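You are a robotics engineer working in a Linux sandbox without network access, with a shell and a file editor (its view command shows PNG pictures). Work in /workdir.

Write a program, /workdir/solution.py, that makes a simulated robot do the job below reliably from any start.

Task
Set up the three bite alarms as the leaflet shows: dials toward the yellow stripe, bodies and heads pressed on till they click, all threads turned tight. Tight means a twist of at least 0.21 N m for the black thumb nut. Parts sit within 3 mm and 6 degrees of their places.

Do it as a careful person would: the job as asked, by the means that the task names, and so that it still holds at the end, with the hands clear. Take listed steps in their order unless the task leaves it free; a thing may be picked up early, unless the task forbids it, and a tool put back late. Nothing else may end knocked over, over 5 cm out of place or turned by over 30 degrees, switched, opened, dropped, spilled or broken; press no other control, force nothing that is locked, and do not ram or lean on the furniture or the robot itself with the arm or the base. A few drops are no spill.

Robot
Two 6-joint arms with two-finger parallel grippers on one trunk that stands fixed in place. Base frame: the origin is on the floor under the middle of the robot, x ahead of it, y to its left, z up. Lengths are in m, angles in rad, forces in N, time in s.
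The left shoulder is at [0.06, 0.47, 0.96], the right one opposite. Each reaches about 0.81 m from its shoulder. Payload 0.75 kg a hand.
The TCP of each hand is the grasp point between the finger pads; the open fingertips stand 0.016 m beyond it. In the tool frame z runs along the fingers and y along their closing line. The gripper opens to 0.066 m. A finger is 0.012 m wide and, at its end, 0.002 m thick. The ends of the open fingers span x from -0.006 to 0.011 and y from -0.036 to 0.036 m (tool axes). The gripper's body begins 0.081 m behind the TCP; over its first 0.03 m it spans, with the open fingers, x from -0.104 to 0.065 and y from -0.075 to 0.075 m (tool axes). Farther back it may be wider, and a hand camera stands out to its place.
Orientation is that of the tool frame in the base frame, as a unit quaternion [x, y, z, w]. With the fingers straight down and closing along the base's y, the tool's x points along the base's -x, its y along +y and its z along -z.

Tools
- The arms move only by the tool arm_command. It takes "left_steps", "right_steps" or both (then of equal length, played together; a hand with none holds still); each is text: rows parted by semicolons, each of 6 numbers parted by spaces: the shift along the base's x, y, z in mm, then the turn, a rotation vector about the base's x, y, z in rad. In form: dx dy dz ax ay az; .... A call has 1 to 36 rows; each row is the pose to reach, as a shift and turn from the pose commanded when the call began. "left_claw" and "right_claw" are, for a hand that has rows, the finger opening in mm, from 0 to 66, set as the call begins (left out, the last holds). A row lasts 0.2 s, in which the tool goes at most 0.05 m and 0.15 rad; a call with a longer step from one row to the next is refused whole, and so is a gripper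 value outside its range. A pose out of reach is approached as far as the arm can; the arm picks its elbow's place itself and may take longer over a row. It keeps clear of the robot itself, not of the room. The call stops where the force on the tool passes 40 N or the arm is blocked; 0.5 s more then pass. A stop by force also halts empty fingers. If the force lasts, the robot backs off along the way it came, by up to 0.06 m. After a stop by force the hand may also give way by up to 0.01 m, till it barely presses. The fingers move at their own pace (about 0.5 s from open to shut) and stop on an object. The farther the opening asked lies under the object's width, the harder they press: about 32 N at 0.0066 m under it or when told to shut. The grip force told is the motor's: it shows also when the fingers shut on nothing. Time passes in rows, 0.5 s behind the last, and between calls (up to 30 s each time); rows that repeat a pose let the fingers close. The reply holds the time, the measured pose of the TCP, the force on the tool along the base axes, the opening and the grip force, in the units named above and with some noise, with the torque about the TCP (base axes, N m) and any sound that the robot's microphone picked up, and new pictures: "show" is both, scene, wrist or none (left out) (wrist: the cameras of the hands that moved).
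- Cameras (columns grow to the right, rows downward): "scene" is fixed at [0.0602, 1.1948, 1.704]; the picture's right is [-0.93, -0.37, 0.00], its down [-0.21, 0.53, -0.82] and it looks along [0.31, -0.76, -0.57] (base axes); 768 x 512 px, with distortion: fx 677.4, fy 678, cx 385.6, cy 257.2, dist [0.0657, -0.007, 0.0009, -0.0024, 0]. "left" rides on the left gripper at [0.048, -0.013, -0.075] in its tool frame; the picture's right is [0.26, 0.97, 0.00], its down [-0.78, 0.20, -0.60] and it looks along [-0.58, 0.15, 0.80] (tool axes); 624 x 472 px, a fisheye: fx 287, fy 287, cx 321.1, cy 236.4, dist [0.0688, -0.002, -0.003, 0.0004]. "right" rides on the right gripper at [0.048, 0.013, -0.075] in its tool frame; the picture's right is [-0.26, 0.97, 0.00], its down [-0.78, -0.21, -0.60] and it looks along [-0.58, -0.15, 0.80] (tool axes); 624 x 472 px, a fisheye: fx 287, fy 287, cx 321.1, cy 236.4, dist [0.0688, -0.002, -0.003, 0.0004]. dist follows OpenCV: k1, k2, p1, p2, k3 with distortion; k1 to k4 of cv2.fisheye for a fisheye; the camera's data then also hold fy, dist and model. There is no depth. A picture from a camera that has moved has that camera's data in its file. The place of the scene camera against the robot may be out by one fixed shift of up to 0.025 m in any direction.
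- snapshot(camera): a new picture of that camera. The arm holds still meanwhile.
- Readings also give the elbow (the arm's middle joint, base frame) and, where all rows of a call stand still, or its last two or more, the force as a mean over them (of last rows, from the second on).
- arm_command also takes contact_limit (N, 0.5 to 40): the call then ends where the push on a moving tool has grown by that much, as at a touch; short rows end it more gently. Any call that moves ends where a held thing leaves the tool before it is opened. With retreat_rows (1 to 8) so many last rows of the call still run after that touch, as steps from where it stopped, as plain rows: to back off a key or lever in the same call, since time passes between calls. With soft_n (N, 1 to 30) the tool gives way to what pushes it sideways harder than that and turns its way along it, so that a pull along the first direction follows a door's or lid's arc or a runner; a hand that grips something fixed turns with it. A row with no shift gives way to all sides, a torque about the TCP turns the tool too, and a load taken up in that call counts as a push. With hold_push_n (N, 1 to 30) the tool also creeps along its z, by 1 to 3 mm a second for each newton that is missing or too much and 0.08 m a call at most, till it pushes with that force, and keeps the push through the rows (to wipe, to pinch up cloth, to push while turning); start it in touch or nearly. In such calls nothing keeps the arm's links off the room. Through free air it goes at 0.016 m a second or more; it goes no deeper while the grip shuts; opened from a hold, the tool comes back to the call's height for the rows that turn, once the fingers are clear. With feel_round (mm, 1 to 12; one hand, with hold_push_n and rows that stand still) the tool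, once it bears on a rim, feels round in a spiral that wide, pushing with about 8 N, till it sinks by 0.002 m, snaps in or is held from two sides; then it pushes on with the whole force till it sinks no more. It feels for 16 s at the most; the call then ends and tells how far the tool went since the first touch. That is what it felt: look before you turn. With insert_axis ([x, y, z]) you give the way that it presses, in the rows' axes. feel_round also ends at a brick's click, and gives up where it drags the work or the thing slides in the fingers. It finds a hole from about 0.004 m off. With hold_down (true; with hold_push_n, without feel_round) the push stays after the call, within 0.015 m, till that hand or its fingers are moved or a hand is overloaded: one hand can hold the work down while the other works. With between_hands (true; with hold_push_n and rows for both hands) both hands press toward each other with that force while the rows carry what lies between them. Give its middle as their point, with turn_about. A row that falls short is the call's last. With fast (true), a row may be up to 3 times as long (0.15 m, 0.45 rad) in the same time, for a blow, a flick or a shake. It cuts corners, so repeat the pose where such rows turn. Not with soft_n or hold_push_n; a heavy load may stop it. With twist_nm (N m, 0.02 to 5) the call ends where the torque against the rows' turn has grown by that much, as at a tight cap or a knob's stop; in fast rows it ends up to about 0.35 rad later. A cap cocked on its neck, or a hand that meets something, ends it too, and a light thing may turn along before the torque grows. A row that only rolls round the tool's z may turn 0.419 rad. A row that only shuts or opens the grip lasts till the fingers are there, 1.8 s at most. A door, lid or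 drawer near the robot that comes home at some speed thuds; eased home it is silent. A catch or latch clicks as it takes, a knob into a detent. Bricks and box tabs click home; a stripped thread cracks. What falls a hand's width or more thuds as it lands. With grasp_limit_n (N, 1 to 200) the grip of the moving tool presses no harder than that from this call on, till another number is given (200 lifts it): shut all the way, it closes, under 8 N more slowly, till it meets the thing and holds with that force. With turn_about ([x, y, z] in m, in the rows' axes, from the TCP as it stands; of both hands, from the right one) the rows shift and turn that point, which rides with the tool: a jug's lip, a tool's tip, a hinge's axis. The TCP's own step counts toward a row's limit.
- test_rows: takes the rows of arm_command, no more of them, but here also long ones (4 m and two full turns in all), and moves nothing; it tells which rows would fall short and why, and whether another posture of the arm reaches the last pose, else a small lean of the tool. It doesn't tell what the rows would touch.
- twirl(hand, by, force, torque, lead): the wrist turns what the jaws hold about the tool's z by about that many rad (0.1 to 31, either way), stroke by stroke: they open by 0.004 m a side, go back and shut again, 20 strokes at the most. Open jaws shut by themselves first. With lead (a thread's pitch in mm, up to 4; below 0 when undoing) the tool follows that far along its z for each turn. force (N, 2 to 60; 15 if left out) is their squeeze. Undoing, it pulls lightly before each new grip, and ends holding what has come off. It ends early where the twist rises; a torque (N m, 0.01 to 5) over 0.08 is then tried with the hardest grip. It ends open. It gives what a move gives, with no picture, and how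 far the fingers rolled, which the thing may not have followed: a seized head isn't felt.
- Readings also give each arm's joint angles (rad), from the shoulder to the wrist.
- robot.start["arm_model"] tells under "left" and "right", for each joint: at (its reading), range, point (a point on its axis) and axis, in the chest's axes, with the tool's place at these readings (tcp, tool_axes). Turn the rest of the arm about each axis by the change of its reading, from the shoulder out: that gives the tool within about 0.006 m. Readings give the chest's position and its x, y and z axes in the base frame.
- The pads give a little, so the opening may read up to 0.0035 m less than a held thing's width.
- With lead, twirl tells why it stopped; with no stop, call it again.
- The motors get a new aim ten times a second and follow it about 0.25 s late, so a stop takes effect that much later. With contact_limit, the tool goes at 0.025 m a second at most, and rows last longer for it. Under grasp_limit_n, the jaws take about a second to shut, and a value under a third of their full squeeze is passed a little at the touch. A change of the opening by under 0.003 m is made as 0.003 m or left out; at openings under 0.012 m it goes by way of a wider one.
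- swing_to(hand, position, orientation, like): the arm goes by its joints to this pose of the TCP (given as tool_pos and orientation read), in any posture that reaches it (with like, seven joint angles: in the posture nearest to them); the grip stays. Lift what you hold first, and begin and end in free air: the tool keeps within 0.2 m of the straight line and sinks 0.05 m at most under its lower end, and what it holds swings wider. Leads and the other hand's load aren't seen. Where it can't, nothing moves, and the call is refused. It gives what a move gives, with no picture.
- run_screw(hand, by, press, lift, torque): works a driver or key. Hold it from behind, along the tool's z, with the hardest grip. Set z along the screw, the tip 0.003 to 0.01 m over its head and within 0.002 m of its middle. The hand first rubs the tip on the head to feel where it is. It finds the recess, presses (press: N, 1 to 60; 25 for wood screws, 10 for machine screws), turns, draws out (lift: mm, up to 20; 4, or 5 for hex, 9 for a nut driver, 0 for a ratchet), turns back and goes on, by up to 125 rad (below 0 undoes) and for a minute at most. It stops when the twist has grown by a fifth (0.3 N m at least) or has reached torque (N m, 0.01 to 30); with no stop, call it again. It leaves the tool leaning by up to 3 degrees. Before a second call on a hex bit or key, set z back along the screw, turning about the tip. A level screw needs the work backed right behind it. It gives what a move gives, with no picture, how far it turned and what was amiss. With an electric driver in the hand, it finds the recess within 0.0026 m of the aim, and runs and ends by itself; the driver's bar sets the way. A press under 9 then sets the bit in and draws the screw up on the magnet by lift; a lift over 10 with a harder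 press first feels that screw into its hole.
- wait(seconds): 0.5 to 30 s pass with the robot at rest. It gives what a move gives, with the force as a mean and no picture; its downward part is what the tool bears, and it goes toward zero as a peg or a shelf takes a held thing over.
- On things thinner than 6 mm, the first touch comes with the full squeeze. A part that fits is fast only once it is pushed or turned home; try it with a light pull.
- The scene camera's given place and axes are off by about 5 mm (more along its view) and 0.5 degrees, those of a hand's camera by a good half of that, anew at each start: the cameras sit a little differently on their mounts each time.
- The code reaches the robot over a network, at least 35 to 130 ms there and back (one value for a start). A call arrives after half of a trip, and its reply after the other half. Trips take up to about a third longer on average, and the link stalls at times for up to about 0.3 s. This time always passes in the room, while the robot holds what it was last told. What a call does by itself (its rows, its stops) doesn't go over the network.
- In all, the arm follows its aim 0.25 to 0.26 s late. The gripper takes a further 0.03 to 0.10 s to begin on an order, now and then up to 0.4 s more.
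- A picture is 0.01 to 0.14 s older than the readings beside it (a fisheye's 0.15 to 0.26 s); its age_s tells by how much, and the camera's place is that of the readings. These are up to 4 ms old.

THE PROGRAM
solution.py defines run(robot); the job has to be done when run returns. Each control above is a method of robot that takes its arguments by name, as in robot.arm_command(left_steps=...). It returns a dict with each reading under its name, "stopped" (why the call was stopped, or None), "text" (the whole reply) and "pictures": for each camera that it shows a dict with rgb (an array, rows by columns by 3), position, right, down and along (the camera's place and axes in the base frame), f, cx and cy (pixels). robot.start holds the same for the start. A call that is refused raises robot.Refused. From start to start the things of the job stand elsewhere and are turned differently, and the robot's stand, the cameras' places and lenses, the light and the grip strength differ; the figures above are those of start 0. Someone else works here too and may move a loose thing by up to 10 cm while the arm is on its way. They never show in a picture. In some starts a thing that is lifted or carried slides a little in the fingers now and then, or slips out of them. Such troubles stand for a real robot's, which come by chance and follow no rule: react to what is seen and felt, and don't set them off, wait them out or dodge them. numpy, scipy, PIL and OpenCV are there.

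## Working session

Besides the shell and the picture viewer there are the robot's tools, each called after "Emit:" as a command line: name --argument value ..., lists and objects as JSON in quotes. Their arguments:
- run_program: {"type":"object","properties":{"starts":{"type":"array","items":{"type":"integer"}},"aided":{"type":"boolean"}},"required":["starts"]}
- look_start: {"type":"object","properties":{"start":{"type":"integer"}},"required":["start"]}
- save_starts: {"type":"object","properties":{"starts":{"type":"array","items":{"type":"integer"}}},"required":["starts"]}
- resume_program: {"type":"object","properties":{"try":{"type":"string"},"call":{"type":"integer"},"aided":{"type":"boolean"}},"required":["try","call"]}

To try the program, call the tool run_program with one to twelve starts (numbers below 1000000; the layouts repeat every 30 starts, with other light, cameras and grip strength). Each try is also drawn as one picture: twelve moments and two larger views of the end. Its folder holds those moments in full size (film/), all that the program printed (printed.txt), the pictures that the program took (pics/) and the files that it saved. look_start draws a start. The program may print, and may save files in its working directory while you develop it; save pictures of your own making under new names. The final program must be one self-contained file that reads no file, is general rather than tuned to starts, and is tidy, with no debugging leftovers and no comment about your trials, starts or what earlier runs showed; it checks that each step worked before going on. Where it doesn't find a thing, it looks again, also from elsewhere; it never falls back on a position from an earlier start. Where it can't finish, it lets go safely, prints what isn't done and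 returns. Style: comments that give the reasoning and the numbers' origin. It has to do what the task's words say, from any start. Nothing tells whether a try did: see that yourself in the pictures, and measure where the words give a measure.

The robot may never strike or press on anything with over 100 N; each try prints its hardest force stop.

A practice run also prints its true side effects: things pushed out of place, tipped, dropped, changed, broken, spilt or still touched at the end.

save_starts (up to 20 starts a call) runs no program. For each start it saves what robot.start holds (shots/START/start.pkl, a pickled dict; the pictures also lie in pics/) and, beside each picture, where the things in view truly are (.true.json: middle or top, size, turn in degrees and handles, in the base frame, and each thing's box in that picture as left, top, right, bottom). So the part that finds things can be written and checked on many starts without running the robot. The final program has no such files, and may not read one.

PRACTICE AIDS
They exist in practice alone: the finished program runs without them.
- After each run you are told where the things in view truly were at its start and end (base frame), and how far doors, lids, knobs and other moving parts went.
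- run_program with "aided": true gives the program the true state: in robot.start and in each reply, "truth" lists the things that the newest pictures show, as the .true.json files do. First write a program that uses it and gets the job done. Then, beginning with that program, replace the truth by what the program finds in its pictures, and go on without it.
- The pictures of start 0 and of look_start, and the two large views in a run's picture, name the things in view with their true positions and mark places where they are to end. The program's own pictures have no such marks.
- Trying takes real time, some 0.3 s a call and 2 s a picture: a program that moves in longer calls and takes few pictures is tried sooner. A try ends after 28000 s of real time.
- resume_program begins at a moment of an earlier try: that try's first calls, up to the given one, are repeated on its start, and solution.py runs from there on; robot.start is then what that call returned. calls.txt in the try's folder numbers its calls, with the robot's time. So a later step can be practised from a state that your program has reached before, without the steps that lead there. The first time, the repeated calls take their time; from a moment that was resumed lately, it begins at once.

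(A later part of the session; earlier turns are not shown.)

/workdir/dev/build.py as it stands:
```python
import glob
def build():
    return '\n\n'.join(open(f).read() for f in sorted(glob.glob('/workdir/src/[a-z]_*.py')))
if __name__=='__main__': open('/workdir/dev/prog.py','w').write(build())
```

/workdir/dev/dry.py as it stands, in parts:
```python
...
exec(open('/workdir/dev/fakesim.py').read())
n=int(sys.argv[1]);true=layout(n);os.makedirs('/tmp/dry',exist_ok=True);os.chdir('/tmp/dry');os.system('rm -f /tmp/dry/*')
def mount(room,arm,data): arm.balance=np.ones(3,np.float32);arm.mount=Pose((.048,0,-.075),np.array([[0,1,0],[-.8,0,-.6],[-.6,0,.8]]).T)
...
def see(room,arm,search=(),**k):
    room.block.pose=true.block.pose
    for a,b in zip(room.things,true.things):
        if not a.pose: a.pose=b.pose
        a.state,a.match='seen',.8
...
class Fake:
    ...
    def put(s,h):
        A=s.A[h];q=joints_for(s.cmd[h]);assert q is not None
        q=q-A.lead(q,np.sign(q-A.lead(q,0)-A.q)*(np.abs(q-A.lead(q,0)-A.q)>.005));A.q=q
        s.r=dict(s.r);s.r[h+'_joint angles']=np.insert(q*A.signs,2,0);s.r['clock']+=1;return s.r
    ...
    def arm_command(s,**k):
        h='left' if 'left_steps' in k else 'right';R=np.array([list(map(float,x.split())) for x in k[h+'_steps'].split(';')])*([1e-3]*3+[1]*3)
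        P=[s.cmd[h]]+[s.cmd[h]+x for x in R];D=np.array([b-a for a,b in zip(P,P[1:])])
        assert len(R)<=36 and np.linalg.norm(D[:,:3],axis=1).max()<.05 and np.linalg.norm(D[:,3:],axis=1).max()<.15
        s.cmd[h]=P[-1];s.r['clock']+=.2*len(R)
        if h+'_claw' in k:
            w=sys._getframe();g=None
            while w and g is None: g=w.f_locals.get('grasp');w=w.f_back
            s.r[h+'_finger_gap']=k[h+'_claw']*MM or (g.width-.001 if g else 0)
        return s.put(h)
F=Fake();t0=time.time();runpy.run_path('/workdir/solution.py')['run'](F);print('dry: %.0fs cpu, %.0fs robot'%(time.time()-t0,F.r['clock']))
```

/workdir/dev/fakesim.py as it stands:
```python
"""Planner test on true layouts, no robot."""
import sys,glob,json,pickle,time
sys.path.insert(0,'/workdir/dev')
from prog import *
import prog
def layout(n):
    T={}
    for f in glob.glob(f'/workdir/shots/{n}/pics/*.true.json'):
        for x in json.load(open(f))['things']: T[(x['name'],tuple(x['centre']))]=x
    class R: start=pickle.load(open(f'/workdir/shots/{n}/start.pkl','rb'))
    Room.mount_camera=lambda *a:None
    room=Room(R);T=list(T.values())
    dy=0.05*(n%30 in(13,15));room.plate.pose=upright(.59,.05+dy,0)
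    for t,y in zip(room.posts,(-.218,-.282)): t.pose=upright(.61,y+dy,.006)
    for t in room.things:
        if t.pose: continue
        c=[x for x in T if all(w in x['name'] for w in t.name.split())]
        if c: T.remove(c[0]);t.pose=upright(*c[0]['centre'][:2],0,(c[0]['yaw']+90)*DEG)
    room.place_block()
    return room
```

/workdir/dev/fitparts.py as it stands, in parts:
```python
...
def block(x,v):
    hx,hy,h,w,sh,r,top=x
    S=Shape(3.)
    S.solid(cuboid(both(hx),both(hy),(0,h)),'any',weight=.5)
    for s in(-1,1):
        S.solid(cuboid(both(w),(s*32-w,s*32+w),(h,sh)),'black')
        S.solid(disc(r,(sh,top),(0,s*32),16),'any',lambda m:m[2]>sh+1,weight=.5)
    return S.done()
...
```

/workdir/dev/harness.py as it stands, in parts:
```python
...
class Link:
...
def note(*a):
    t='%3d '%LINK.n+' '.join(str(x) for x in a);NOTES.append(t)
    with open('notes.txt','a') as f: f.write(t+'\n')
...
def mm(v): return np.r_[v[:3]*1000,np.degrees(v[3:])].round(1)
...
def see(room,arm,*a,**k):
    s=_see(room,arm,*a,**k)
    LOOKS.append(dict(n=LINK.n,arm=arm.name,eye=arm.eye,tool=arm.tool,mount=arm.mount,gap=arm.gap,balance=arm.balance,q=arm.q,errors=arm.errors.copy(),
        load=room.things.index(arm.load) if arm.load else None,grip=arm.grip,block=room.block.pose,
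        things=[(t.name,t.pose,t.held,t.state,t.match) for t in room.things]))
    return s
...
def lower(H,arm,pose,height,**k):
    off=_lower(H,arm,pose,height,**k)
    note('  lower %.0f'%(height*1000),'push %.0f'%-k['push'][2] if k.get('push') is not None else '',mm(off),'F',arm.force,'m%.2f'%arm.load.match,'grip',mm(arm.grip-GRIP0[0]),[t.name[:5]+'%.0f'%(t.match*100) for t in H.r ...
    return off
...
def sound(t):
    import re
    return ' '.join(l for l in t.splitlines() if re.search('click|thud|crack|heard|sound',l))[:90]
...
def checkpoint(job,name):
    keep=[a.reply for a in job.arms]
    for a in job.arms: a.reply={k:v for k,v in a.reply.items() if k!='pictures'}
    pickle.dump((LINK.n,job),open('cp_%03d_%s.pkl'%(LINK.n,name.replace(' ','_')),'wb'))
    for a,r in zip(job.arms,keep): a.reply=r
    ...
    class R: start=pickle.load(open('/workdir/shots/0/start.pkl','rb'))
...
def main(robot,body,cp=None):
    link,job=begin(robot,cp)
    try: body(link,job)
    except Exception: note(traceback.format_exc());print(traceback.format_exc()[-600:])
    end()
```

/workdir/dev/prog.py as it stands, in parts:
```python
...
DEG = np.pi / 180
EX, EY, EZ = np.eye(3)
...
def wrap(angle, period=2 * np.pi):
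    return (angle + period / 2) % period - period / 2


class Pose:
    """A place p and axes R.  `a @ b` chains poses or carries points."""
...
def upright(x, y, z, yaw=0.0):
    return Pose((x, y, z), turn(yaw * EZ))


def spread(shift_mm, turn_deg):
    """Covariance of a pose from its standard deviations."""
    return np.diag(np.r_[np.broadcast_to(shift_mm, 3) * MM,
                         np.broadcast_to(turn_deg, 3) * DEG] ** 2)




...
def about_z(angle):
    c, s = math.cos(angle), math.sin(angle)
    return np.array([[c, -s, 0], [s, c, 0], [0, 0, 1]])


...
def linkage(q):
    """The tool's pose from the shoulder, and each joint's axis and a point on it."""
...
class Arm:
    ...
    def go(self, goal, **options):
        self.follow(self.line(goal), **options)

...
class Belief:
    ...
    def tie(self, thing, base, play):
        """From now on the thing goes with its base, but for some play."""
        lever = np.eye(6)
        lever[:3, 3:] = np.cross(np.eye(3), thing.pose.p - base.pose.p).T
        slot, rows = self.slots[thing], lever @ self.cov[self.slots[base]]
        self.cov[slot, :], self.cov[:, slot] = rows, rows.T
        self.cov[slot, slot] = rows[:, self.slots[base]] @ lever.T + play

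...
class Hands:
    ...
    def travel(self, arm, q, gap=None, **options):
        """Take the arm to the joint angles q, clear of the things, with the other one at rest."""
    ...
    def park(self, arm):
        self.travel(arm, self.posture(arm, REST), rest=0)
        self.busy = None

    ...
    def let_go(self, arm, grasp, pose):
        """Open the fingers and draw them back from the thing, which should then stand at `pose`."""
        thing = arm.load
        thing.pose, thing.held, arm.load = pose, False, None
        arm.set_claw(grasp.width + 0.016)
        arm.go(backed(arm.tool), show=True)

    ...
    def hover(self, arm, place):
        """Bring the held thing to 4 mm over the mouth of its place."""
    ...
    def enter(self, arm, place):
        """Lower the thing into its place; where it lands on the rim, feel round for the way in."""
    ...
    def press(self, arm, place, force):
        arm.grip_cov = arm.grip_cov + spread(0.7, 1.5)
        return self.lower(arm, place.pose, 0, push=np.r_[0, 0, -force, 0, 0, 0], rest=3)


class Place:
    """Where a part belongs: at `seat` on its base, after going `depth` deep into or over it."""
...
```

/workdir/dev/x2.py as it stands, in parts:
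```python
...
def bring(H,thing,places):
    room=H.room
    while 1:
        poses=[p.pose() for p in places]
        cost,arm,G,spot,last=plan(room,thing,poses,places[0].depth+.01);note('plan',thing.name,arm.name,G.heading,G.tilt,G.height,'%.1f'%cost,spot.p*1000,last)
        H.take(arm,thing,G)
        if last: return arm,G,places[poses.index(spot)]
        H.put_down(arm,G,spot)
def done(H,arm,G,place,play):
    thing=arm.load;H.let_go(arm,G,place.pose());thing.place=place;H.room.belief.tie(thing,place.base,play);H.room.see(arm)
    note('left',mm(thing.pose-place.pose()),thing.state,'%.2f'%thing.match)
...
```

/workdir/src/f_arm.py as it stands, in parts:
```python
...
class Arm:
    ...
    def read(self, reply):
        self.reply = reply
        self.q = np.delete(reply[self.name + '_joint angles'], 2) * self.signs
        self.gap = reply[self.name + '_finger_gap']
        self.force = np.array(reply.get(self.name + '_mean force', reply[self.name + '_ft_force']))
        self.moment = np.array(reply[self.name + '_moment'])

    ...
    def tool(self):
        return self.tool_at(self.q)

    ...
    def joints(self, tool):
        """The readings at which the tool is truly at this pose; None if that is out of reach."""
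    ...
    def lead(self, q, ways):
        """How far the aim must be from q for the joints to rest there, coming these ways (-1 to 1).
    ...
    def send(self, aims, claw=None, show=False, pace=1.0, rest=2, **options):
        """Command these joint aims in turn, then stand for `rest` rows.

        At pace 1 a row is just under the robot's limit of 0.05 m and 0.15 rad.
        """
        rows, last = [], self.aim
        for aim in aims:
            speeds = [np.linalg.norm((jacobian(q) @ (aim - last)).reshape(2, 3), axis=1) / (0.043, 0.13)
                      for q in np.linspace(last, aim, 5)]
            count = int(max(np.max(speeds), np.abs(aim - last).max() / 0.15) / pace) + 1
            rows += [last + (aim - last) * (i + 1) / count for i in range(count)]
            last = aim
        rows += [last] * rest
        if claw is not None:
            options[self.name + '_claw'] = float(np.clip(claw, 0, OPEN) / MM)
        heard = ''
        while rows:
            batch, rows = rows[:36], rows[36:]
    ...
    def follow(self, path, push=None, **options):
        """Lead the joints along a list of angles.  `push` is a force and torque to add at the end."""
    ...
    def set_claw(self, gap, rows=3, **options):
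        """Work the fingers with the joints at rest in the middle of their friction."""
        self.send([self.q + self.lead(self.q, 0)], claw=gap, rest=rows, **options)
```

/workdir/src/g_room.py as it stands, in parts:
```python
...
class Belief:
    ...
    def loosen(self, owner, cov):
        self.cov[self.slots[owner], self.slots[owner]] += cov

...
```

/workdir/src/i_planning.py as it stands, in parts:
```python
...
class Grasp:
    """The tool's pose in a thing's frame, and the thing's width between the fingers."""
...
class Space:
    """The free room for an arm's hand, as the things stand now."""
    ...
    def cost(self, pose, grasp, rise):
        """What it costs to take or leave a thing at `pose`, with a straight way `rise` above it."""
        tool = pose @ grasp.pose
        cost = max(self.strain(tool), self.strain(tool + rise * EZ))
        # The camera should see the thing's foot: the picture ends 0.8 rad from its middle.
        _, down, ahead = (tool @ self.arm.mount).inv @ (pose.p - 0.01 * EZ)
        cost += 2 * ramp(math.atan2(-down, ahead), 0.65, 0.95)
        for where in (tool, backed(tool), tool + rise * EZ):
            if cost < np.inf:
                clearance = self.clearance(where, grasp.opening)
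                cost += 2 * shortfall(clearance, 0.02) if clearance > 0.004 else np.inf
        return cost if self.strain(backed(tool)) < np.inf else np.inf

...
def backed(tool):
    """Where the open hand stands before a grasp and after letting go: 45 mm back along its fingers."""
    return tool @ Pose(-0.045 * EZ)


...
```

```bash
cd /workdir && d=$(ls -d runs/* | tail -1); cut -c1-200 $d/notes.txt; ls $d
```

```text
 16 []
 16 plan post right 0 20 85 3.3 [380.  -0.   0.] False
 20   took post gap 15.0 [ 1.  -0.7 -1.1  0.  -0.3 -1.4] m0.83
 22   lower -4  [ 1.6  0.6  0.6  0.1 -0.1 -0.1] F [ -6.1 -10.2   5.9] m0.83 grip [ 0.8 -0.8 -1.   0.1 -0.4 -1.2] ['plate64'] 
 24 plan post left -90 30 85 0.2 [590.4 122.5   8. ] True
 29   took post gap 15.0 [-1.5  1.1  0.1 -0.1 -0.   1. ] m0.81
 31   lower 37  [-0.8 -1.6 37.7 -0.1  0.1  0. ] F [-13.4  11.2  -1.7] m0.83 grip [-0.8  0.8  2.1  0.1 -0.6  1. ] ['plate55'] 
 32   lower 23 push -0 [-0.1 -0.4 23.6 -0.2 -0.5 -0.1] F [ 3.  -2.6  2.8] m0.81 grip [-0.7  0.5  1.7  0.3 -1.   1.1] ['plate54'] 
 33   lower 0 push 18 [-0.6 -0.4 -0.1 -0.5 -0.   0.4] F [ 1.  -0.2 19.6] m0.79 grip [-0.9 -0.   1.8  0.4 -0.9  0.4] ['plate57'] 
 35 left [ 0.  -0.3 -0.2  0.1 -0.7  0.4] seen 0.84
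 35 plan post right 90 55 85 6.5 [591.3 -16.9   8.4] True
 41   took post gap 6.3 [ 0.2 -1.7 -0.5  5.5  0.4  3.5] m0.78
 43   lower 37  [ 2.   1.3 40.2  0.5 -0.1  0.1] F [-5.9 -6.9 -1.8] m0.95 grip [21.5 -0.5 13.3  5.  -0.   3.3] ['post89'] 
 44   lower 37  [-0.3 -2.1 34.5 -0.2  0.1  0. ] F [ 6.4  6.3 -1.4] m0.95 grip [21.5 -0.4 13.2  4.9 -0.   3.3] ['post85'] 
 45   lower 37  [ 1.5  0.  40.4  0.1 -0.1 -0. ] F [-5.5 -6.6 -2.1] m0.94 grip [21.6 -0.3 13.2  4.9  0.   3.3] ['post86'] 
 46   lower 23 push -0 [ 0.8 -1.  20.8  0.2  0.4 -0.3] F [1.1 1.3 2.5] m0.96 grip [21.6  0.2 13.1  4.8  0.4  3.6] ['post89'] 
 47   lower 0 push 18 [-0.2  0.1 -0.5 -0.   0.6 -1.3] F [-1.5 -0.8 19.1] m0.92 grip [21.6  0.1 12.4  5.7  1.1  4.2] ['plate63', 'post97'] 
 49 left [ 0.1 -0.2 -0.4 -0.  -0.6  0. ] seen 0.89
 49 plan bar left 0 50 21 1.1 [591.5  52.4 108.1] True
 54   took bar gap 10.5 [ 1.4  0.1  1.3 -0.1 -0.2 -0.2] m0.63
 56   lower 33  [ 1.3 -0.3 35.7 -0.4 -0.2  0.6] F [ 6.2 -7.2 -1.5] m0.60 grip [ 1.4  0.1  1.3 -0.  -0.1 -0.2] ['plate62', 'post91', 'post76'] 
 57   lower 19 push -0 [ 3.7 -0.2 29.1  0.  -1.5  0.1] F [ 4.3 -6.6  8.6] m0.60 grip [ 1.3  0.2  1.4 -0.2 -0.2  0.1] ['plate64', 'post90', 'post85'] 
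 58   lower 32  [-0.5  0.3 30.2  0.1  0.4 -0.1] F [-0.7  0.2 -9. ] m0.59 grip [ 1.4  0.2  1.3 -0.2 -0.1  0. ] ['plate58', 'post92', 'post88'] 
 61   lower 32  [-1.3 -0.  30.1  0.2  0.5  0.2] F [ 2.3 -3.1 -7.9] m0.58 grip [ 1.4  0.4  1.3 -0.5  0.   0.4] ['plate62', 'post93', 'post88'] 
 63   lower 0 push 10 [ 0.4 -0.1  1.6 -0.1  0.1 -0.1] F [ 0.1 -1.8 12.9] m0.63 grip [ 1.6  0.4  1.1 -0.5  0.8  0.5] ['plate66', 'post89', 'post85'] 
 65 left [-1.6  0.2  1.2 -0.  -0.4  0.1] seen 0.60
calls.txt
cp_049_posts.pkl
cp_056_hover.pkl
cp_065_bar.pkl
film
film.png
log.pkl
notes.txt
pics
printed.txt
solution.py
```

```bash
cd /workdir && python dev/view.py 012 41:c 52 56:c 57:c 59:c 65
```

```text
(no output)
```

View /tmp/a.png

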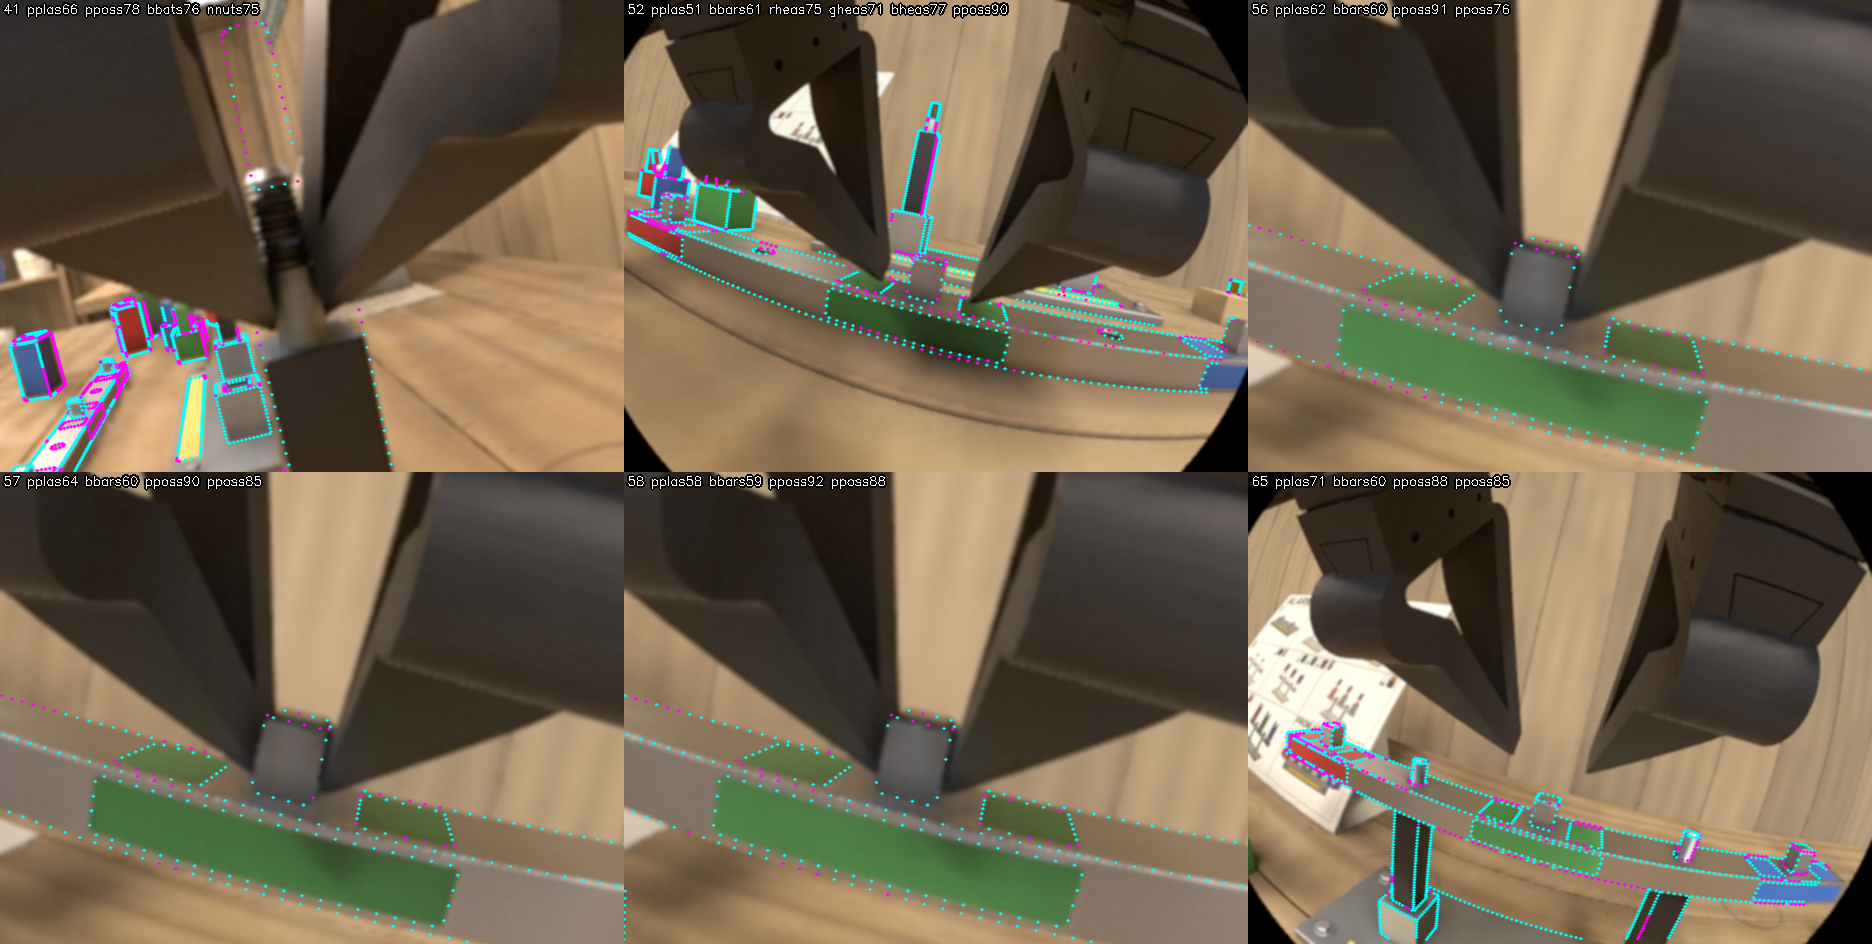

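```bash
cd /workdir && cat > dev/x3.py <<'E'
import sys;sys.path.insert(0,'/workdir/dev')
from harness import *
exec(open('/workdir/dev/x2.py').read().split('def body')[0])
def sweep(room,arm,nut,pose):
    space=Space(room,arm,[nut]+room.posts);best=(0,)
    for tilt in range(30,66,5):
        hs=[h for h in range(-100,101,5) if space.cost(pose,Grasp(12,30,h,tilt),0)<4.5]
        if hs and hs[-1]-hs[0]>best[0] and len(hs)==(hs[-1]-hs[0])//5+1: best=(hs[-1]-hs[0],tilt,hs[0],hs[-1])
    return best
def arc(arm,p,tilt,a,b,dz=0): return [arm.joints(Pose(p+dz*EZ)@Grasp(12,30,h,tilt).pose) for h in np.linspace(a,b,int(abs(a-b)/7)+2)]
def body(link,H):
    room=H.room;post=max(room.posts,key=lambda t:t.pose.p[1]);nut=min(room.nuts,key=lambda t:t.pose.p[0])
    for a in room.arms:
        for p in room.posts: note(a.name,p.pose.p,sweep(room,a,nut,Pose(p.pose@(0,0,.12))))
    arm,G,place=bring(H,nut,[Place(post,upright(0,0,.114,k*np.pi/6),14) for k in range(12)])
    H.hover(arm,place);checkpoint(H,'hover')
    H.lower(arm,place.pose,.008,push=np.r_[0,0,-3,0,0,0])
    _,tilt,lo,hi=sweep(room,arm,nut,place.pose());h=np.degrees(np.arctan2(*arm.tool.R[1::-1,2]));note('heading',h,tilt,lo,hi)
    pose=arm.tool@arm.grip;tool=arm.tool
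    path=[arm.joints(Pose(pose.p,about_z((x-h)*DEG))@Pose(-pose.p)@tool) for x in np.linspace(h,lo+10,8)]
    arm.follow([q for q in path if q is not None],push=np.r_[0,0,-3,0,0,0],show=True);room.see(arm);note('first',mm(arm.tool@arm.grip-place.pose()),arm.force,arm.moment,sound(arm.heard))
    pose=arm.tool@arm.grip;H.let_go(arm,G,Pose(np.r_[place.pose().p[:2],pose.p[2]]));room.belief.tie(nut,post,spread((.5,.5,3),1));room.see(arm);checkpoint(H,'on')
    H.travel(arm,arm.joints(backed(Pose(nut.pose.p)@Grasp(12,30,hi,tilt).pose)),.046)
    arm.go(Pose(nut.pose.p)@Grasp(12,30,hi,tilt).pose,show=True);room.see(arm)
    for k in range(14):
        arm.set_claw(0,2);g=arm.gap
        arm.follow(arc(arm,nut.pose.p,tilt,hi,lo,-.001),push=np.zeros(6),rest=3)
        a='gap %.1f %.1f'%(g*1000,arm.gap*1000),arm.force,(arm.moment*100).round(),((arm.aim-arm.q)*1000).round(),sound(arm.heard)
        arm.set_claw(.044,1);room.belief.loosen(nut,spread((.1,.1,1),.1))
        arm.follow(arc(arm,nut.pose.p,tilt,lo,hi),show=True);room.see(arm)
        note(k,mm(nut.pose-place.pose())[:5],nut.state,'%.2f'%nut.match,*a)
    checkpoint(H,'turned')
def run(robot): main(robot,body,'/workdir/runs/012_start0/cp_065_bar.pkl')
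E
python - <<'E'
s=open('/workdir/dev/dry.py').read()
s=s.replace("n=int(sys.argv[1]);true","CP=len(sys.argv)>2;n=int(sys.argv[1]);true")
s=s.replace("F=Fake();","""F=Fake()
if CP:
    import harness;_b=harness.begin
    def begin(robot,cp):
        link,job=_b(robot,cp)
        for a in job.arms: F.cmd[a.name]=linkage(a.aim)[0];F.A[a.name].q=a.q;F.r[a.name+'_joint angles']=np.insert(a.q*a.signs,2,0);F.r[a.name+'_finger_gap']=a.gap
        return link,job
    harness.begin=begin
""")
s=s.replace("    room.block.pose=true.block.pose","    room.block.pose=room.block.pose or true.block.pose")
open('/workdir/dev/dry.py','w').write(s)
E
cp dev/x3.py solution.py; python dev/dry.py 0 cp;  cut -c1-150 /tmp/dry/notes.txt | head -24
```

```text
dry: 4s cpu, 431s robot
 65 left [0.6 0.1 0. ] (125, 40, -95, 30)
 65 left [ 0.6 -0.   0. ] (60, 50, -75, -15)
 65 right [0.6 0.1 0. ] (0,)
 65 right [ 0.6 -0.   0. ] (80, 45, 0, 80)
 65 plan nut left -30 35 12.5 1.5 [590.7 123.2 121.5] True
 69   took nut gap 29.0 [ 2.7  0.   2.  -0.   0.3 -0. ] m0.80
 71   lower 19  [ 1.9 -0.9 29.4 -0.6 -0.8  0.1] F [ 0.2 -0.2 -0.3] m0.80 grip [ 2.7  0.   2.  -0.   0.3 -0. ] ['plate80', 'bar80', 'post80', 'post80']
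 72   lower 19  [ 1.8 -0.9 26.6 -0.4 -0.6  0.1] F [ 0.2 -0.2 -0.3] m0.80 grip [ 2.7  0.   2.  -0.   0.3 -0. ] ['plate80', 'bar80', 'post80', 'post80']
 73   lower 19  [ 1.5 -0.6 25.1 -0.3 -0.5  0.1] F [ 0.2 -0.2 -0.3] m0.80 grip [ 2.7  0.   2.  -0.   0.3 -0. ] ['plate80', 'bar80', 'post80', 'post80']
 74   lower 8 push 3 [-0.2  0.3  7.5  0.   0.1  0.2] F [ 0.2 -0.2 -0.3] m0.80 grip [ 2.7  0.   2.  -0.   0.3 -0. ] ['plate80', 'bar80', 'post80', 'pos
 74 heading 1.2629303856170857 65 -40 -25
 75 first [ -0.5   0.9   6.6   0.2   0.4 -31.1] [ 0.2 -0.2 -0.3] [ 0.1  0.  -0. ] 
 85 0 [0.  0.  6.6 0.  0.1] seen 0.80 gap 0.0 0.0 [ 0.2 -0.2 -0.3] [ 5.  3. -4.] [  3.  -4. -14.  -4.   0.   4.] 
 91 1 [0.  0.  6.6 0.  0.1] seen 0.80 gap 0.0 0.0 [ 0.2 -0.2 -0.3] [ 5.  3. -4.] [  3.  -4. -14.  -4.   0.   4.] 
 97 2 [0.  0.  6.6 0.  0.1] seen 0.80 gap 0.0 0.0 [ 0.2 -0.2 -0.3] [ 5.  3. -4.] [  3.  -4. -14.  -4.   0.   4.] 
103 3 [0.  0.  6.6 0.  0.1] seen 0.80 gap 0.0 0.0 [ 0.2 -0.2 -0.3] [ 5.  3. -4.] [  3.  -4. -14.  -4.   0.   4.] 
109 4 [0.  0.  6.6 0.  0.1] seen 0.80 gap 0.0 0.0 [ 0.2 -0.2 -0.3] [ 5.  3. -4.] [  3.  -4. -14.  -4.   0.   4.] 
115 5 [0.  0.  6.6 0.  0.1] seen 0.80 gap 0.0 0.0 [ 0.2 -0.2 -0.3] [ 5.  3. -4.] [  3.  -4. -14.  -4.   0.   4.] 
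121 6 [0.  0.  6.6 0.  0.1] seen 0.80 gap 0.0 0.0 [ 0.2 -0.2 -0.3] [ 5.  3. -4.] [  3.  -4. -14.  -4.   0.   4.] 
127 7 [0.  0.  6.6 0.  0.1] seen 0.80 gap 0.0 0.0 [ 0.2 -0.2 -0.3] [ 5.  3. -4.] [  3.  -4. -14.  -4.   0.   4.] 
133 8 [0.  0.  6.6 0.  0.1] seen 0.80 gap 0.0 0.0 [ 0.2 -0.2 -0.3] [ 5.  3. -4.] [  3.  -4. -14.  -4.   0.   4.] 
139 9 [0.  0.  6.6 0.  0.1] seen 0.80 gap 0.0 0.0 [ 0.2 -0.2 -0.3] [ 5.  3. -4.] [  3.  -4. -14.  -4.   0.   4.] 
145 10 [0.  0.  6.6 0.  0.1] seen 0.80 gap 0.0 0.0 [ 0.2 -0.2 -0.3] [ 5.  3. -4.] [  3.  -4. -14.  -4.   0.   4.] 
151 11 [0.  0.  6.6 0.  0.1] seen 0.80 gap 0.0 0.0 [ 0.2 -0.2 -0.3] [ 5.  3. -4.] [  3.  -4. -14.  -4.   0.   4.] 
```

```bash
cd /workdir && python - <<'E'
s=open('/workdir/dev/dry.py').read()
s=s.replace("q=q-A.lead(q,np.sign(q-A.lead(q,0)-A.q)*(np.abs(q-A.lead(q,0)-A.q)>.005));A.q=q","q=np.clip(A.q,q-A.lead(q,1),q-A.lead(q,-1));A.q=q")
s=s.replace("        s.cmd[h]=P[-1];s.r['clock']+=.2*len(R)","        for p in P[1:]: s.cmd[h]=p;s.put(h);s.r['clock']-=.8")
open('/workdir/dev/dry.py','w').write(s)
s=open('/workdir/dev/x3.py').read()
s=s.replace("sweep(room,arm,nut,place.pose());","sweep(room,arm,nut,Pose(place.pose().p));")
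open('/workdir/dev/x3.py','w').write(s)
E
cp dev/x3.py solution.py; python dev/dry.py 0 cp;  cut -c1-150 /tmp/dry/notes.txt | sed -n 5,14p
```

```text
dry: 4s cpu, 146s robot
 65 plan nut left -30 35 12.5 1.5 [590.7 123.2 121.5] True
 69   took nut gap 29.0 [2.  0.  1.1 0.  0.3 0. ] m0.80
 71   lower 19  [ 0.4  0.8 20.4  0.  -0.2  0.2] F [ 0.2 -0.2 -0.3] m0.80 grip [2.  0.  1.1 0.  0.3 0. ] ['plate80', 'bar80', 'post80', 'post80'] 
 72   lower 8 push 3 [-0.7  1.6  3.7  0.4  0.3  0.2] F [ 0.2 -0.2 -0.3] m0.80 grip [2.  0.  1.1 0.  0.3 0. ] ['plate80', 'bar80', 'post80', 'post80'] 
 72 heading 1.8025852433258436 65 -5 10
 73 first [ 1.2  2.7 15.2 -0.3 -0.4  3.8] [ 0.2 -0.2 -0.3] [ 0.1  0.  -0. ] 
 81 0 [ 0.   0.  15.2  0.   0.1] seen 0.80 gap 0.0 0.0 [ 0.2 -0.2 -0.3] [ 5.  3. -4.] [  3. -52.   3.   8.  -7.  -4.] 
 85 1 [ 0.   0.  15.2  0.   0.1] seen 0.80 gap 0.0 0.0 [ 0.2 -0.2 -0.3] [ 5.  3. -4.] [  3. -52.   3.   8.  -7.  -4.] 
 89 2 [ 0.   0.  15.2  0.   0.1] seen 0.80 gap 0.0 0.0 [ 0.2 -0.2 -0.3] [ 5.  3. -4.] [  3. -52.   3.   8.  -7.  -4.] 
 93 3 [ 0.   0.  15.2  0.   0.1] seen 0.80 gap 0.0 0.0 [ 0.2 -0.2 -0.3] [ 5.  3. -4.] [  3. -52.   3.   8.  -7.  -4.] 
```

```bash
cd /workdir && sed -i 's/clearance > 0.004/clearance > 0.003/' src/i_planning.py && python dev/build.py && sed -i 's/Grasp(12,30/Grasp(13,30/g; s/<4.5\]/<5]/' dev/x3.py && cp dev/x3.py solution.py; python dev/dry.py 0 cp;  cut -c1-150 /tmp/dry/notes.txt | sed -n 5,12p
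```

```text
dry: 3s cpu, 197s robot
 65 plan nut left -30 35 12.5 1.5 [590.7 123.2 121.5] True
 69   took nut gap 29.0 [2.  0.  1.1 0.  0.3 0. ] m0.80
 71   lower 19  [ 0.4  0.8 20.4  0.  -0.2  0.2] F [ 0.2 -0.2 -0.3] m0.80 grip [2.  0.  1.1 0.  0.3 0. ] ['plate80', 'bar80', 'post80', 'post80'] 
 72   lower 8 push 3 [-0.7  1.6  3.7  0.4  0.3  0.2] F [ 0.2 -0.2 -0.3] m0.80 grip [2.  0.  1.1 0.  0.3 0. ] ['plate80', 'bar80', 'post80', 'post80'] 
 72 heading 1.8025852433258436 65 -20 30
 73 first [ -1.4   2.6   3.5   0.4   0.4 -11.4] [ 0.2 -0.2 -0.3] [ 0.1  0.  -0. ] 
 81 0 [0.  0.  3.5 0.  0.1] seen 0.80 gap 0.0 0.0 [ 0.2 -0.2 -0.3] [ 5.  3. -4.] [  3. -51.   3.   5.  -7.  -4.] 
 85 1 [0.  0.  3.5 0.  0.1] seen 0.80 gap 0.0 0.0 [ 0.2 -0.2 -0.3] [ 5.  3. -4.] [  3. -51.   3.   5.  -7.  -4.] 
```

```bash
cd /workdir && sed -i 's/Pose(place.pose().p));/Pose(place.pose().p+.004*EZ));/' dev/x3.py && cp dev/x3.py solution.py; python dev/dry.py 0 cp;  cut -c1-150 /tmp/dry/notes.txt | sed -n 9,12p
```

```text
dry: 4s cpu, 299s robot
 72 heading 1.8025852433258436 35 -95 30
 73 first [ -1.7   2.8  -0.1   0.5   0.6 -86.5] [ 0.2 -0.2 -0.3] [ 0.1  0.  -0. ] 
 81 0 [ 0.   0.  -0.1  0.   0.1] seen 0.80 gap 0.0 0.0 [ 0.2 -0.2 -0.3] [ 5.  3. -4.] [  3.  -5. -14.  -9.   0.   4.] 
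 85 1 [ 0.   0.  -0.1  0.   0.1] seen 0.80 gap 0.0 0.0 [ 0.2 -0.2 -0.3] [ 5.  3. -4.] [  3.  -5. -14.  -9.   0.   4.] 
```

Emit:
resume_program --try "012_start0" --call 65

```text
start 0: the program ran to its end; ended at 477 s after 78 calls; force stops 0; side effects: none; picture: runs/013_start0/film.png
truly, at the start (base frame, m): square post middle [0.61, -0.218, 0.81], turned -90.0 degrees; square post middle [0.61, -0.282, 0.81], turned -90.0 degrees; buzz bar middle [0.456, 0.081, 0.754], turned -90.0 degrees; alarm battery middle [0.384, -0.256, 0.764], turned -110.0 degrees; alarm battery middle [0.646, -0.279, 0.764], turned -81.0 degrees; alarm battery middle [0.617, -0.39, 0.764], turned -111.0 degrees; black thumb nut middle [0.34, -0.107, 0.748], turned -102.0 degrees; black thumb nut middle [0.529, -0.26, 0.748], turned -106.0 degrees; red alarm body middle [0.459, 0.381, 0.773], turned -72.0 degrees; red alarm head middle [0.577, 0.453, 0.77], turned -70.0 degrees; green alarm body middle [0.469, 0.481, 0.773], turned -116.0 degrees; green alarm head middle [0.541, 0.275, 0.77], turned -89.0 degrees; blue alarm body middle [0.372, 0.25, 0.773], turned -97.0 degrees; blue alarm head middle [0.531, 0.347, 0.77], turned -122.0 degrees
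truly, at the end (base frame, m): square post middle [0.59, 0.12, 0.812], turned -3.0 degrees; square post middle [0.59, -0.02, 0.812], turned 180.0 degrees; buzz bar middle [0.59, 0.051, 0.862], turned -90.0 degrees; alarm battery middle [0.384, -0.256, 0.764], turned -110.0 degrees; alarm battery middle [0.646, -0.279, 0.764], turned -81.0 degrees; black thumb nut middle [0.59, 0.12, 0.872], turned -107.0 degrees; black thumb nut middle [0.529, -0.26, 0.748], turned -106.0 degrees; red alarm body middle [0.459, 0.381, 0.773], turned -72.0 degrees; red alarm head middle [0.577, 0.453, 0.77], turned -70.0 degrees; green alarm body middle [0.469, 0.481, 0.773], turned -116.0 degrees; green alarm head middle [0.541, 0.275, 0.77], turned -89.0 degrees; blue alarm body middle [0.372, 0.25, 0.773], turned -97.0 degrees; blue alarm head middle [0.531, 0.347, 0.77], turned -122.0 degrees; leaflet middle [0.746, 0.458, 0.873], turned -91.0 degrees
```

```bash
cd /workdir && d=$(ls -d runs/* | tail -1); cut -c1-200 $d/notes.txt | tail -n +5; ls $d
```

```text
 65 plan nut left -30 35 12.5 1.5 [590.7 123.2 121.5] True
 69   took nut gap 28.0 [ 0.8  0.6  2.7  0.2 -0.9 -0.9] m0.78
 71   lower 19  [ 1.4  0.3 19.3 -0.1 -0.3  0.5] F [ 1.1 -1.1  3.3] m0.82 grip [ 0.7  0.6  2.8 -0.2 -0.8 -1.4] ['plate58', 'bar64', 'post67', 'post93'] 
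 72   lower 8 push 3 [ 1.   0.3  6.8 -0.   0.1  0.3] F [ 5.3 -4.9  7.8] m0.74 grip [ 0.9  0.5  2.5 -0.2 -0.6 -1.4] ['plate54', 'bar64', 'post76', 'post94'] 
 72 heading 0.9656237769344649 35 -95 30
 73 first [ -0.8  -1.3   7.6   0.2   0.2 -85.5] [-10.9   4.7   3.5] [ 0.2 -0.1  0.1] 
 81 0 [-0.3 -0.3  7.3 -0.3 -0.3] seen 0.73 gap 28.5 28.5 [-20.    8.3  -3.2] [  4. -31.  18.] [  3. -10. -18. -15.   6.   2.] 
 86 1 [-0.2 -0.2  6.9 -0.5 -0.1] seen 0.78 gap 28.0 28.0 [-18.4   8.    2.4] [ 11. -16.  13.] [ 4. -2. -8. -6.  3.  9.] 
 91 2 [-0.2 -0.1  6.5 -0.7  0.1] seen 0.77 gap 28.5 28.3 [-18.    7.4   0.1] [  4. -24.  18.] [  2. -11.  -0.  -9.  -3.  10.] 
 96 3 [-0.2 -0.   6.  -0.8  0.2] seen 0.76 gap 28.5 28.5 [-18.6   7.2  -0.2] [ -1. -26.  20.] [  4.   4. -30.  -6.  13.   0.] 
101 4 [-0.2 -0.1  5.7 -0.8  0.4] seen 0.77 gap 28.8 28.8 [-18.9   7.9   0.1] [ -2. -11.  16.] [  4.  -2. -18.  -6.   4.   4.] 
105 5 [-0.2 -0.2  5.1 -0.8  0.5] seen 0.77 gap 28.8 28.8 [-19.3   7.8  -0.1] [ 10. -21.  18.] [  4.  -0. -23.  -4.   7.  -1.] 
110 6 [-0.2 -0.2  4.7 -0.8  0.5] seen 0.79 gap 28.5 28.5 [-18.4   7.    0.1] [  6. -16.  15.] [  4.   3. -34.  -4.  12.   1.] 
115 7 [-0.2 -0.3  4.5 -0.7  0.6] seen 0.75 gap 28.3 28.0 [-8.8  3.   2.6] [9. 5. 8.] [ 6. -9. -0. -7. -3. 16.] 
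119 8 [-0.2 -0.2  4.  -0.8  0.7] seen 0.78 gap 28.0 28.0 [-18.2   7.3   0.2] [  1. -34.  16.] [  4.   2. -22.  -9.   9.   2.] 
124 9 [-0.3 -0.2  3.4 -0.8  0.7] seen 0.75 gap 28.5 28.5 [-19.2   7.7   0.3] [  2. -19.  15.] [  4.  -2. -21.  -5.   7.   2.] 
128 10 [-0.2 -0.2  3.1 -0.7  0.7] seen 0.82 gap 28.8 28.8 [-19.9   8.    0.6] [  5. -17.  16.] [  4.   1. -21.  -5.   7.   4.] 
133 11 [-0.3 -0.2  2.7 -0.7  0.7] seen 0.82 gap 28.8 28.8 [-19.5   8.2  -0.8] [  5. -14.  18.] [  6.  -3. -18. -10.   5.   7.] 
138 12 [-0.3 -0.4  2.2 -0.7  0.8] seen 0.78 gap 28.5 28.5 [-20.4   8.1   0.1] [ -1. -17.  17.] [  4.  -5. -16.  -7.   1.   6.] 
143 13 [-0.4 -0.4  1.9 -0.7  0.7] seen 0.83 gap 28.3 28.3 [-18.2   6.9  -1.5] [  2. -26.  15.] [  6.   8. -43.  -9.  17.  -0.] 
calls.txt
cp_071_hover.pkl
cp_075_on.pkl
cp_143_turned.pkl
film
film.png
log.pkl
notes.txt
pics
printed.txt
solution.py
```

```bash
cd /workdir && sed -i 's|np.abs(aim - last).max() / 0.15)|np.abs(aim - last).max() / 0.3)|' src/f_arm.py && python dev/build.py && cat > dev/x4.py <<'E'
import sys;sys.path.insert(0,'/workdir/dev')
from harness import *
exec(open('/workdir/dev/x3.py').read().split('def body')[0])
def body(link,H):
    room=H.room;post=max(room.posts,key=lambda t:t.pose.p[1]);nut=max(room.nuts,key=lambda t:t.pose.p[2]);arm=room.arms[0]
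    place=Place(post,upright(0,0,.114),14);tilt,lo,hi=35,-90,30
    for k in range(8):
        arm.set_claw(0,2);g=arm.gap;a=[];t0=arm.reply['clock']
        cuts=np.linspace(hi,lo,2 if k<3 else 7)
        for x,y in zip(cuts,cuts[1:]):
            arm.follow(arc(arm,nut.pose.p,tilt,x,y,-.001),push=np.zeros(6),rest=2)
            e=linkage(arm.aim)[0]-linkage(arm.q)[0]
            a.append('%.0f/%.0f/%.0f%s'%(arm.moment[2]*100,e[5]*1000,arm.gap*1e4,sound(arm.heard)))
        arm.set_claw(.044,1);room.belief.loosen(nut,spread((.1,.1,1),.1))
        arm.follow(arc(arm,nut.pose.p,tilt,lo,hi),show=True);room.see(arm)
        note(k,mm(nut.pose-place.pose())[:3],'post yaw %.1f'%np.degrees(wrap(post.pose.yaw,np.pi/2)),'%.0fs'%(arm.reply['clock']-t0),*a)
    arm.go(backed(arm.tool),show=True);room.see(arm);nut.place=place
    checkpoint(H,'turned')
def run(robot): main(robot,body,'/workdir/runs/013_start0/cp_143_turned.pkl')
E
cp dev/x4.py solution.py; python dev/dry.py 0 cp; tail -2 /tmp/dry/notes.txt
```

```text
Traceback (most recent call last):
  File "/workdir/dev/dry.py", line 41, in <module>
    t0=time.time();runpy.run_path('/workdir/solution.py')['run'](F);print('dry: %.0fs cpu, %.0fs robot'%(time.time()-t0,F.r['clock']))
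                   ~~~~~~~~~~~~~~^^^^^^^^^^^^^^^^^^^^^^^^
  File "/workdir/solution.py", line 3, in <module>
    exec(open('/workdir/dev/x3.py').read().split('def body')[0])
    ~~~~^^^^^^^^^^^^^^^^^^^^^^^^^^^^^^^^^^^^^^^^^^^^^^^^^^^^^^^^
  File "<string>", line 3
    exec(open('/workdir/dev/x2.py').read().split('
                                                 ^
SyntaxError: unterminated string literal (detected at line 3)
tail: cannot open '/tmp/dry/notes.txt' for reading: No such file or directory
```

Emit:
resume_program --try "013_start0" --call 143

```text
start 0: the program crashed; ended at 477 s after 0 calls; force stops 0; side effects: none; picture: runs/014_start0/film.png
truly, at the start (base frame, m): square post middle [0.61, -0.218, 0.81], turned -90.0 degrees; square post middle [0.61, -0.282, 0.81], turned -90.0 degrees; buzz bar middle [0.456, 0.081, 0.754], turned -90.0 degrees; alarm battery middle [0.384, -0.256, 0.764], turned -110.0 degrees; alarm battery middle [0.646, -0.279, 0.764], turned -81.0 degrees; alarm battery middle [0.617, -0.39, 0.764], turned -111.0 degrees; black thumb nut middle [0.34, -0.107, 0.748], turned -102.0 degrees; black thumb nut middle [0.529, -0.26, 0.748], turned -106.0 degrees; red alarm body middle [0.459, 0.381, 0.773], turned -72.0 degrees; red alarm head middle [0.577, 0.453, 0.77], turned -70.0 degrees; green alarm body middle [0.469, 0.481, 0.773], turned -116.0 degrees; green alarm head middle [0.541, 0.275, 0.77], turned -89.0 degrees; blue alarm body middle [0.372, 0.25, 0.773], turned -97.0 degrees; blue alarm head middle [0.531, 0.347, 0.77], turned -122.0 degrees
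truly, at the end (base frame, m): square post middle [0.59, 0.12, 0.812], turned -3.0 degrees; square post middle [0.59, -0.02, 0.812], turned 180.0 degrees; buzz bar middle [0.59, 0.051, 0.862], turned -90.0 degrees; alarm battery middle [0.384, -0.256, 0.764], turned -110.0 degrees; alarm battery middle [0.646, -0.279, 0.764], turned -81.0 degrees; black thumb nut middle [0.59, 0.12, 0.872], turned -107.0 degrees; black thumb nut middle [0.529, -0.26, 0.748], turned -106.0 degrees; red alarm body middle [0.459, 0.381, 0.773], turned -72.0 degrees; red alarm head middle [0.577, 0.453, 0.77], turned -70.0 degrees; green alarm body middle [0.469, 0.481, 0.773], turned -116.0 degrees; green alarm head middle [0.541, 0.275, 0.77], turned -89.0 degrees; blue alarm body middle [0.372, 0.25, 0.773], turned -97.0 degrees; blue alarm head middle [0.531, 0.347, 0.77], turned -122.0 degrees; leaflet middle [0.746, 0.458, 0.873], turned -91.0 degrees
Traceback (most recent call last):
  File "solution.py", line 3, in <module>
    exec(open('/workdir/dev/x3.py').read().split('def body')[0])
    ~~~~^^^^^^^^^^^^^^^^^^^^^^^^^^^^^^^^^^^^^^^^^^^^^^^^^^^^^^^^
  File "<string>", line 3
    exec(open('/workdir/dev/x2.py').read().split('
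                                                 ^
SyntaxError: unterminated string literal (detected at line 3)
```

```bash
cd /workdir && d=$(ls -d runs/* | tail -1); cut -c1-200 $d/notes.txt; ls $d
```

```text
calls.txt
film
film.png
pics
printed.txt
solution.pycut: runs/014_start0/notes.txt: No such file or directory
```

```bash
cd /workdir && python - <<'E'
a=open('dev/x2.py').read().split('def body')[0]
b=open('dev/x3.py').read();b=b[b.index('def sweep'):b.index('def body(')]
open('dev/xl.py','w').write(a+b)
s=open('dev/x4.py').read()
s=s.replace("from harness import *\nexec(open('/workdir/dev/x3.py').read().split('def body')[0])","from xl import *")
s=s.replace("def run(","""    c='green';B=room.bodies[c]
    arm,G,place=bring(H,B,[Place(room.bar,upright(0,PEGS_Y[c]*MM,.0138),14)])
    H.hover(arm,place);checkpoint(H,'hover');H.enter(arm,place)
    for f in (5,10,15,20,25,30):
        H.press(arm,place,f)
        if sound(arm.heard): note(arm.heard[-300:]);break
    done(H,arm,G,place,spread(1,1));checkpoint(H,'body')
    T=min(room.batteries,key=lambda t:t.pose.p[0])
    arm,G,place=bring(H,T,[Place(B,upright(0,0,.038),28)])
    H.hover(arm,place);checkpoint(H,'hover');H.enter(arm,place);H.press(arm,place,0)
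    H.let_go(arm,G,B.pose@upright(0,0,.02));room.belief.tie(T,B,spread((.5,.5,6),1));room.see(arm);note('battery',mm(B.pose.inv@T.pose-Pose()),T.state,T.match);checkpoint(H,'battery')
    H.park(arm)
def run(""")
open('dev/x4.py','w').write(s)
E
cp dev/x4.py solution.py; python dev/dry.py 0 cp; grep -v lower /tmp/dry/notes.txt | tail -12 | cut -c1-150
```

```text
dry: 4s cpu, 288s robot
173 4 [-0.4 -0.4  1.9] post yaw -0.7 24s -4/-5/0 -4/-4/0 -4/-1/0 -4/1/0 -4/1/0 -4/0/0
182 5 [-0.4 -0.4  1.9] post yaw -0.7 24s -4/-5/0 -4/-4/0 -4/-1/0 -4/1/0 -4/1/0 -4/0/0
191 6 [-0.4 -0.4  1.9] post yaw -0.7 23s -4/-5/0 -4/-4/0 -4/-1/0 -4/1/0 -4/1/0 -4/0/0
200 7 [-0.4 -0.4  1.9] post yaw -0.7 23s -4/-5/0 -4/-4/0 -4/-1/0 -4/1/0 -4/1/0 -4/0/0
201 plan green body left 0 55 52 2.1 [590.1  52.2 123. ] True
206   took green body gap 43.0 [ 1.2  0.  -0.6  0.   0.2  0. ] m0.80
217 left [0. 0. 0. 0. 0. 0.] seen 0.80
217 plan battery right 180 10 38 6.6 [ 330. -100.    0.] False
222   took battery gap 25.2 [-0.5  0.  -0.1  0.  -0.2  0. ] m0.80
226 plan battery left 0 60 38 3.1 [590.3  52.  161. ] True
231   took battery gap 25.2 [ 0.6  0.  -0.1  0.   0.1  0. ] m0.80
237 battery [ 0. -0. 20.  0.  0.  0.] seen 0.8
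```

Emit:
resume_program --try "013_start0" --call 143

```text
start 0: the program ran to its end; ended at 748 s after 101 calls; force stops 0; side effects: none; picture: runs/015_start0/film.png
truly, at the start (base frame, m): square post middle [0.61, -0.218, 0.81], turned -90.0 degrees; square post middle [0.61, -0.282, 0.81], turned -90.0 degrees; buzz bar middle [0.456, 0.081, 0.754], turned -90.0 degrees; alarm battery middle [0.384, -0.256, 0.764], turned -110.0 degrees; alarm battery middle [0.646, -0.279, 0.764], turned -81.0 degrees; alarm battery middle [0.617, -0.39, 0.764], turned -111.0 degrees; black thumb nut middle [0.34, -0.107, 0.748], turned -102.0 degrees; black thumb nut middle [0.529, -0.26, 0.748], turned -106.0 degrees; red alarm body middle [0.459, 0.381, 0.773], turned -72.0 degrees; red alarm head middle [0.577, 0.453, 0.77], turned -70.0 degrees; green alarm body middle [0.469, 0.481, 0.773], turned -116.0 degrees; green alarm head middle [0.541, 0.275, 0.77], turned -89.0 degrees; blue alarm body middle [0.372, 0.25, 0.773], turned -97.0 degrees; blue alarm head middle [0.531, 0.347, 0.77], turned -122.0 degrees
truly, at the end (base frame, m): square post middle [0.59, 0.12, 0.812], turned -2.0 degrees; square post middle [0.59, -0.02, 0.812], turned 180.0 degrees; buzz bar middle [0.59, 0.051, 0.862], turned -90.0 degrees; alarm battery middle [0.362, -0.058, 0.753], turned -139.0 degrees; alarm battery middle [0.646, -0.279, 0.764], turned -81.0 degrees; alarm battery middle [0.617, -0.39, 0.764], turned -111.0 degrees; black thumb nut middle [0.59, 0.12, 0.87], turned -152.0 degrees; black thumb nut middle [0.529, -0.26, 0.748], turned -106.0 degrees; red alarm body middle [0.459, 0.381, 0.773], turned -72.0 degrees; red alarm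 head middle [0.577, 0.453, 0.77], turned -70.0 degrees; green alarm body middle [0.59, 0.051, 0.895], turned -90.0 degrees; green alarm head middle [0.541, 0.275, 0.77], turned -89.0 degrees; blue alarm body middle [0.372, 0.25, 0.773], turned -97.0 degrees; blue alarm head middle [0.531, 0.347, 0.77], turned -122.0 degrees
T,[Place(B,upright(0,0,.038),28)])
                ~~~~~^^^^^^^^^^^^^^^^^^^^^^^^^^^^^^^^^^^^^
  File "/workdir/dev/xl.py", line 8, in bring
    H.take(arm,thing,G)
    ~~~~~~^^^^^^^^^^^^^
  File "/workdir/dev/harness.py", line 46, in take
    GRIP0[0]=grasp.pose.inv;_take(H,arm,thing,grasp);note('  took',thing.name,'gap %.1f'%(arm.gap*1000),mm(arm.grip-grasp.pose.inv),'m%.2f'%thing.match)
                            ~~~~~^^^^^^^^^^^^^^^^^^^
  File "/workdir/dev/prog.py", line 1448, in take
    raise Trouble('the fingers missed the %s' % thing.name)
prog.Trouble: the fingers missed the battery
```

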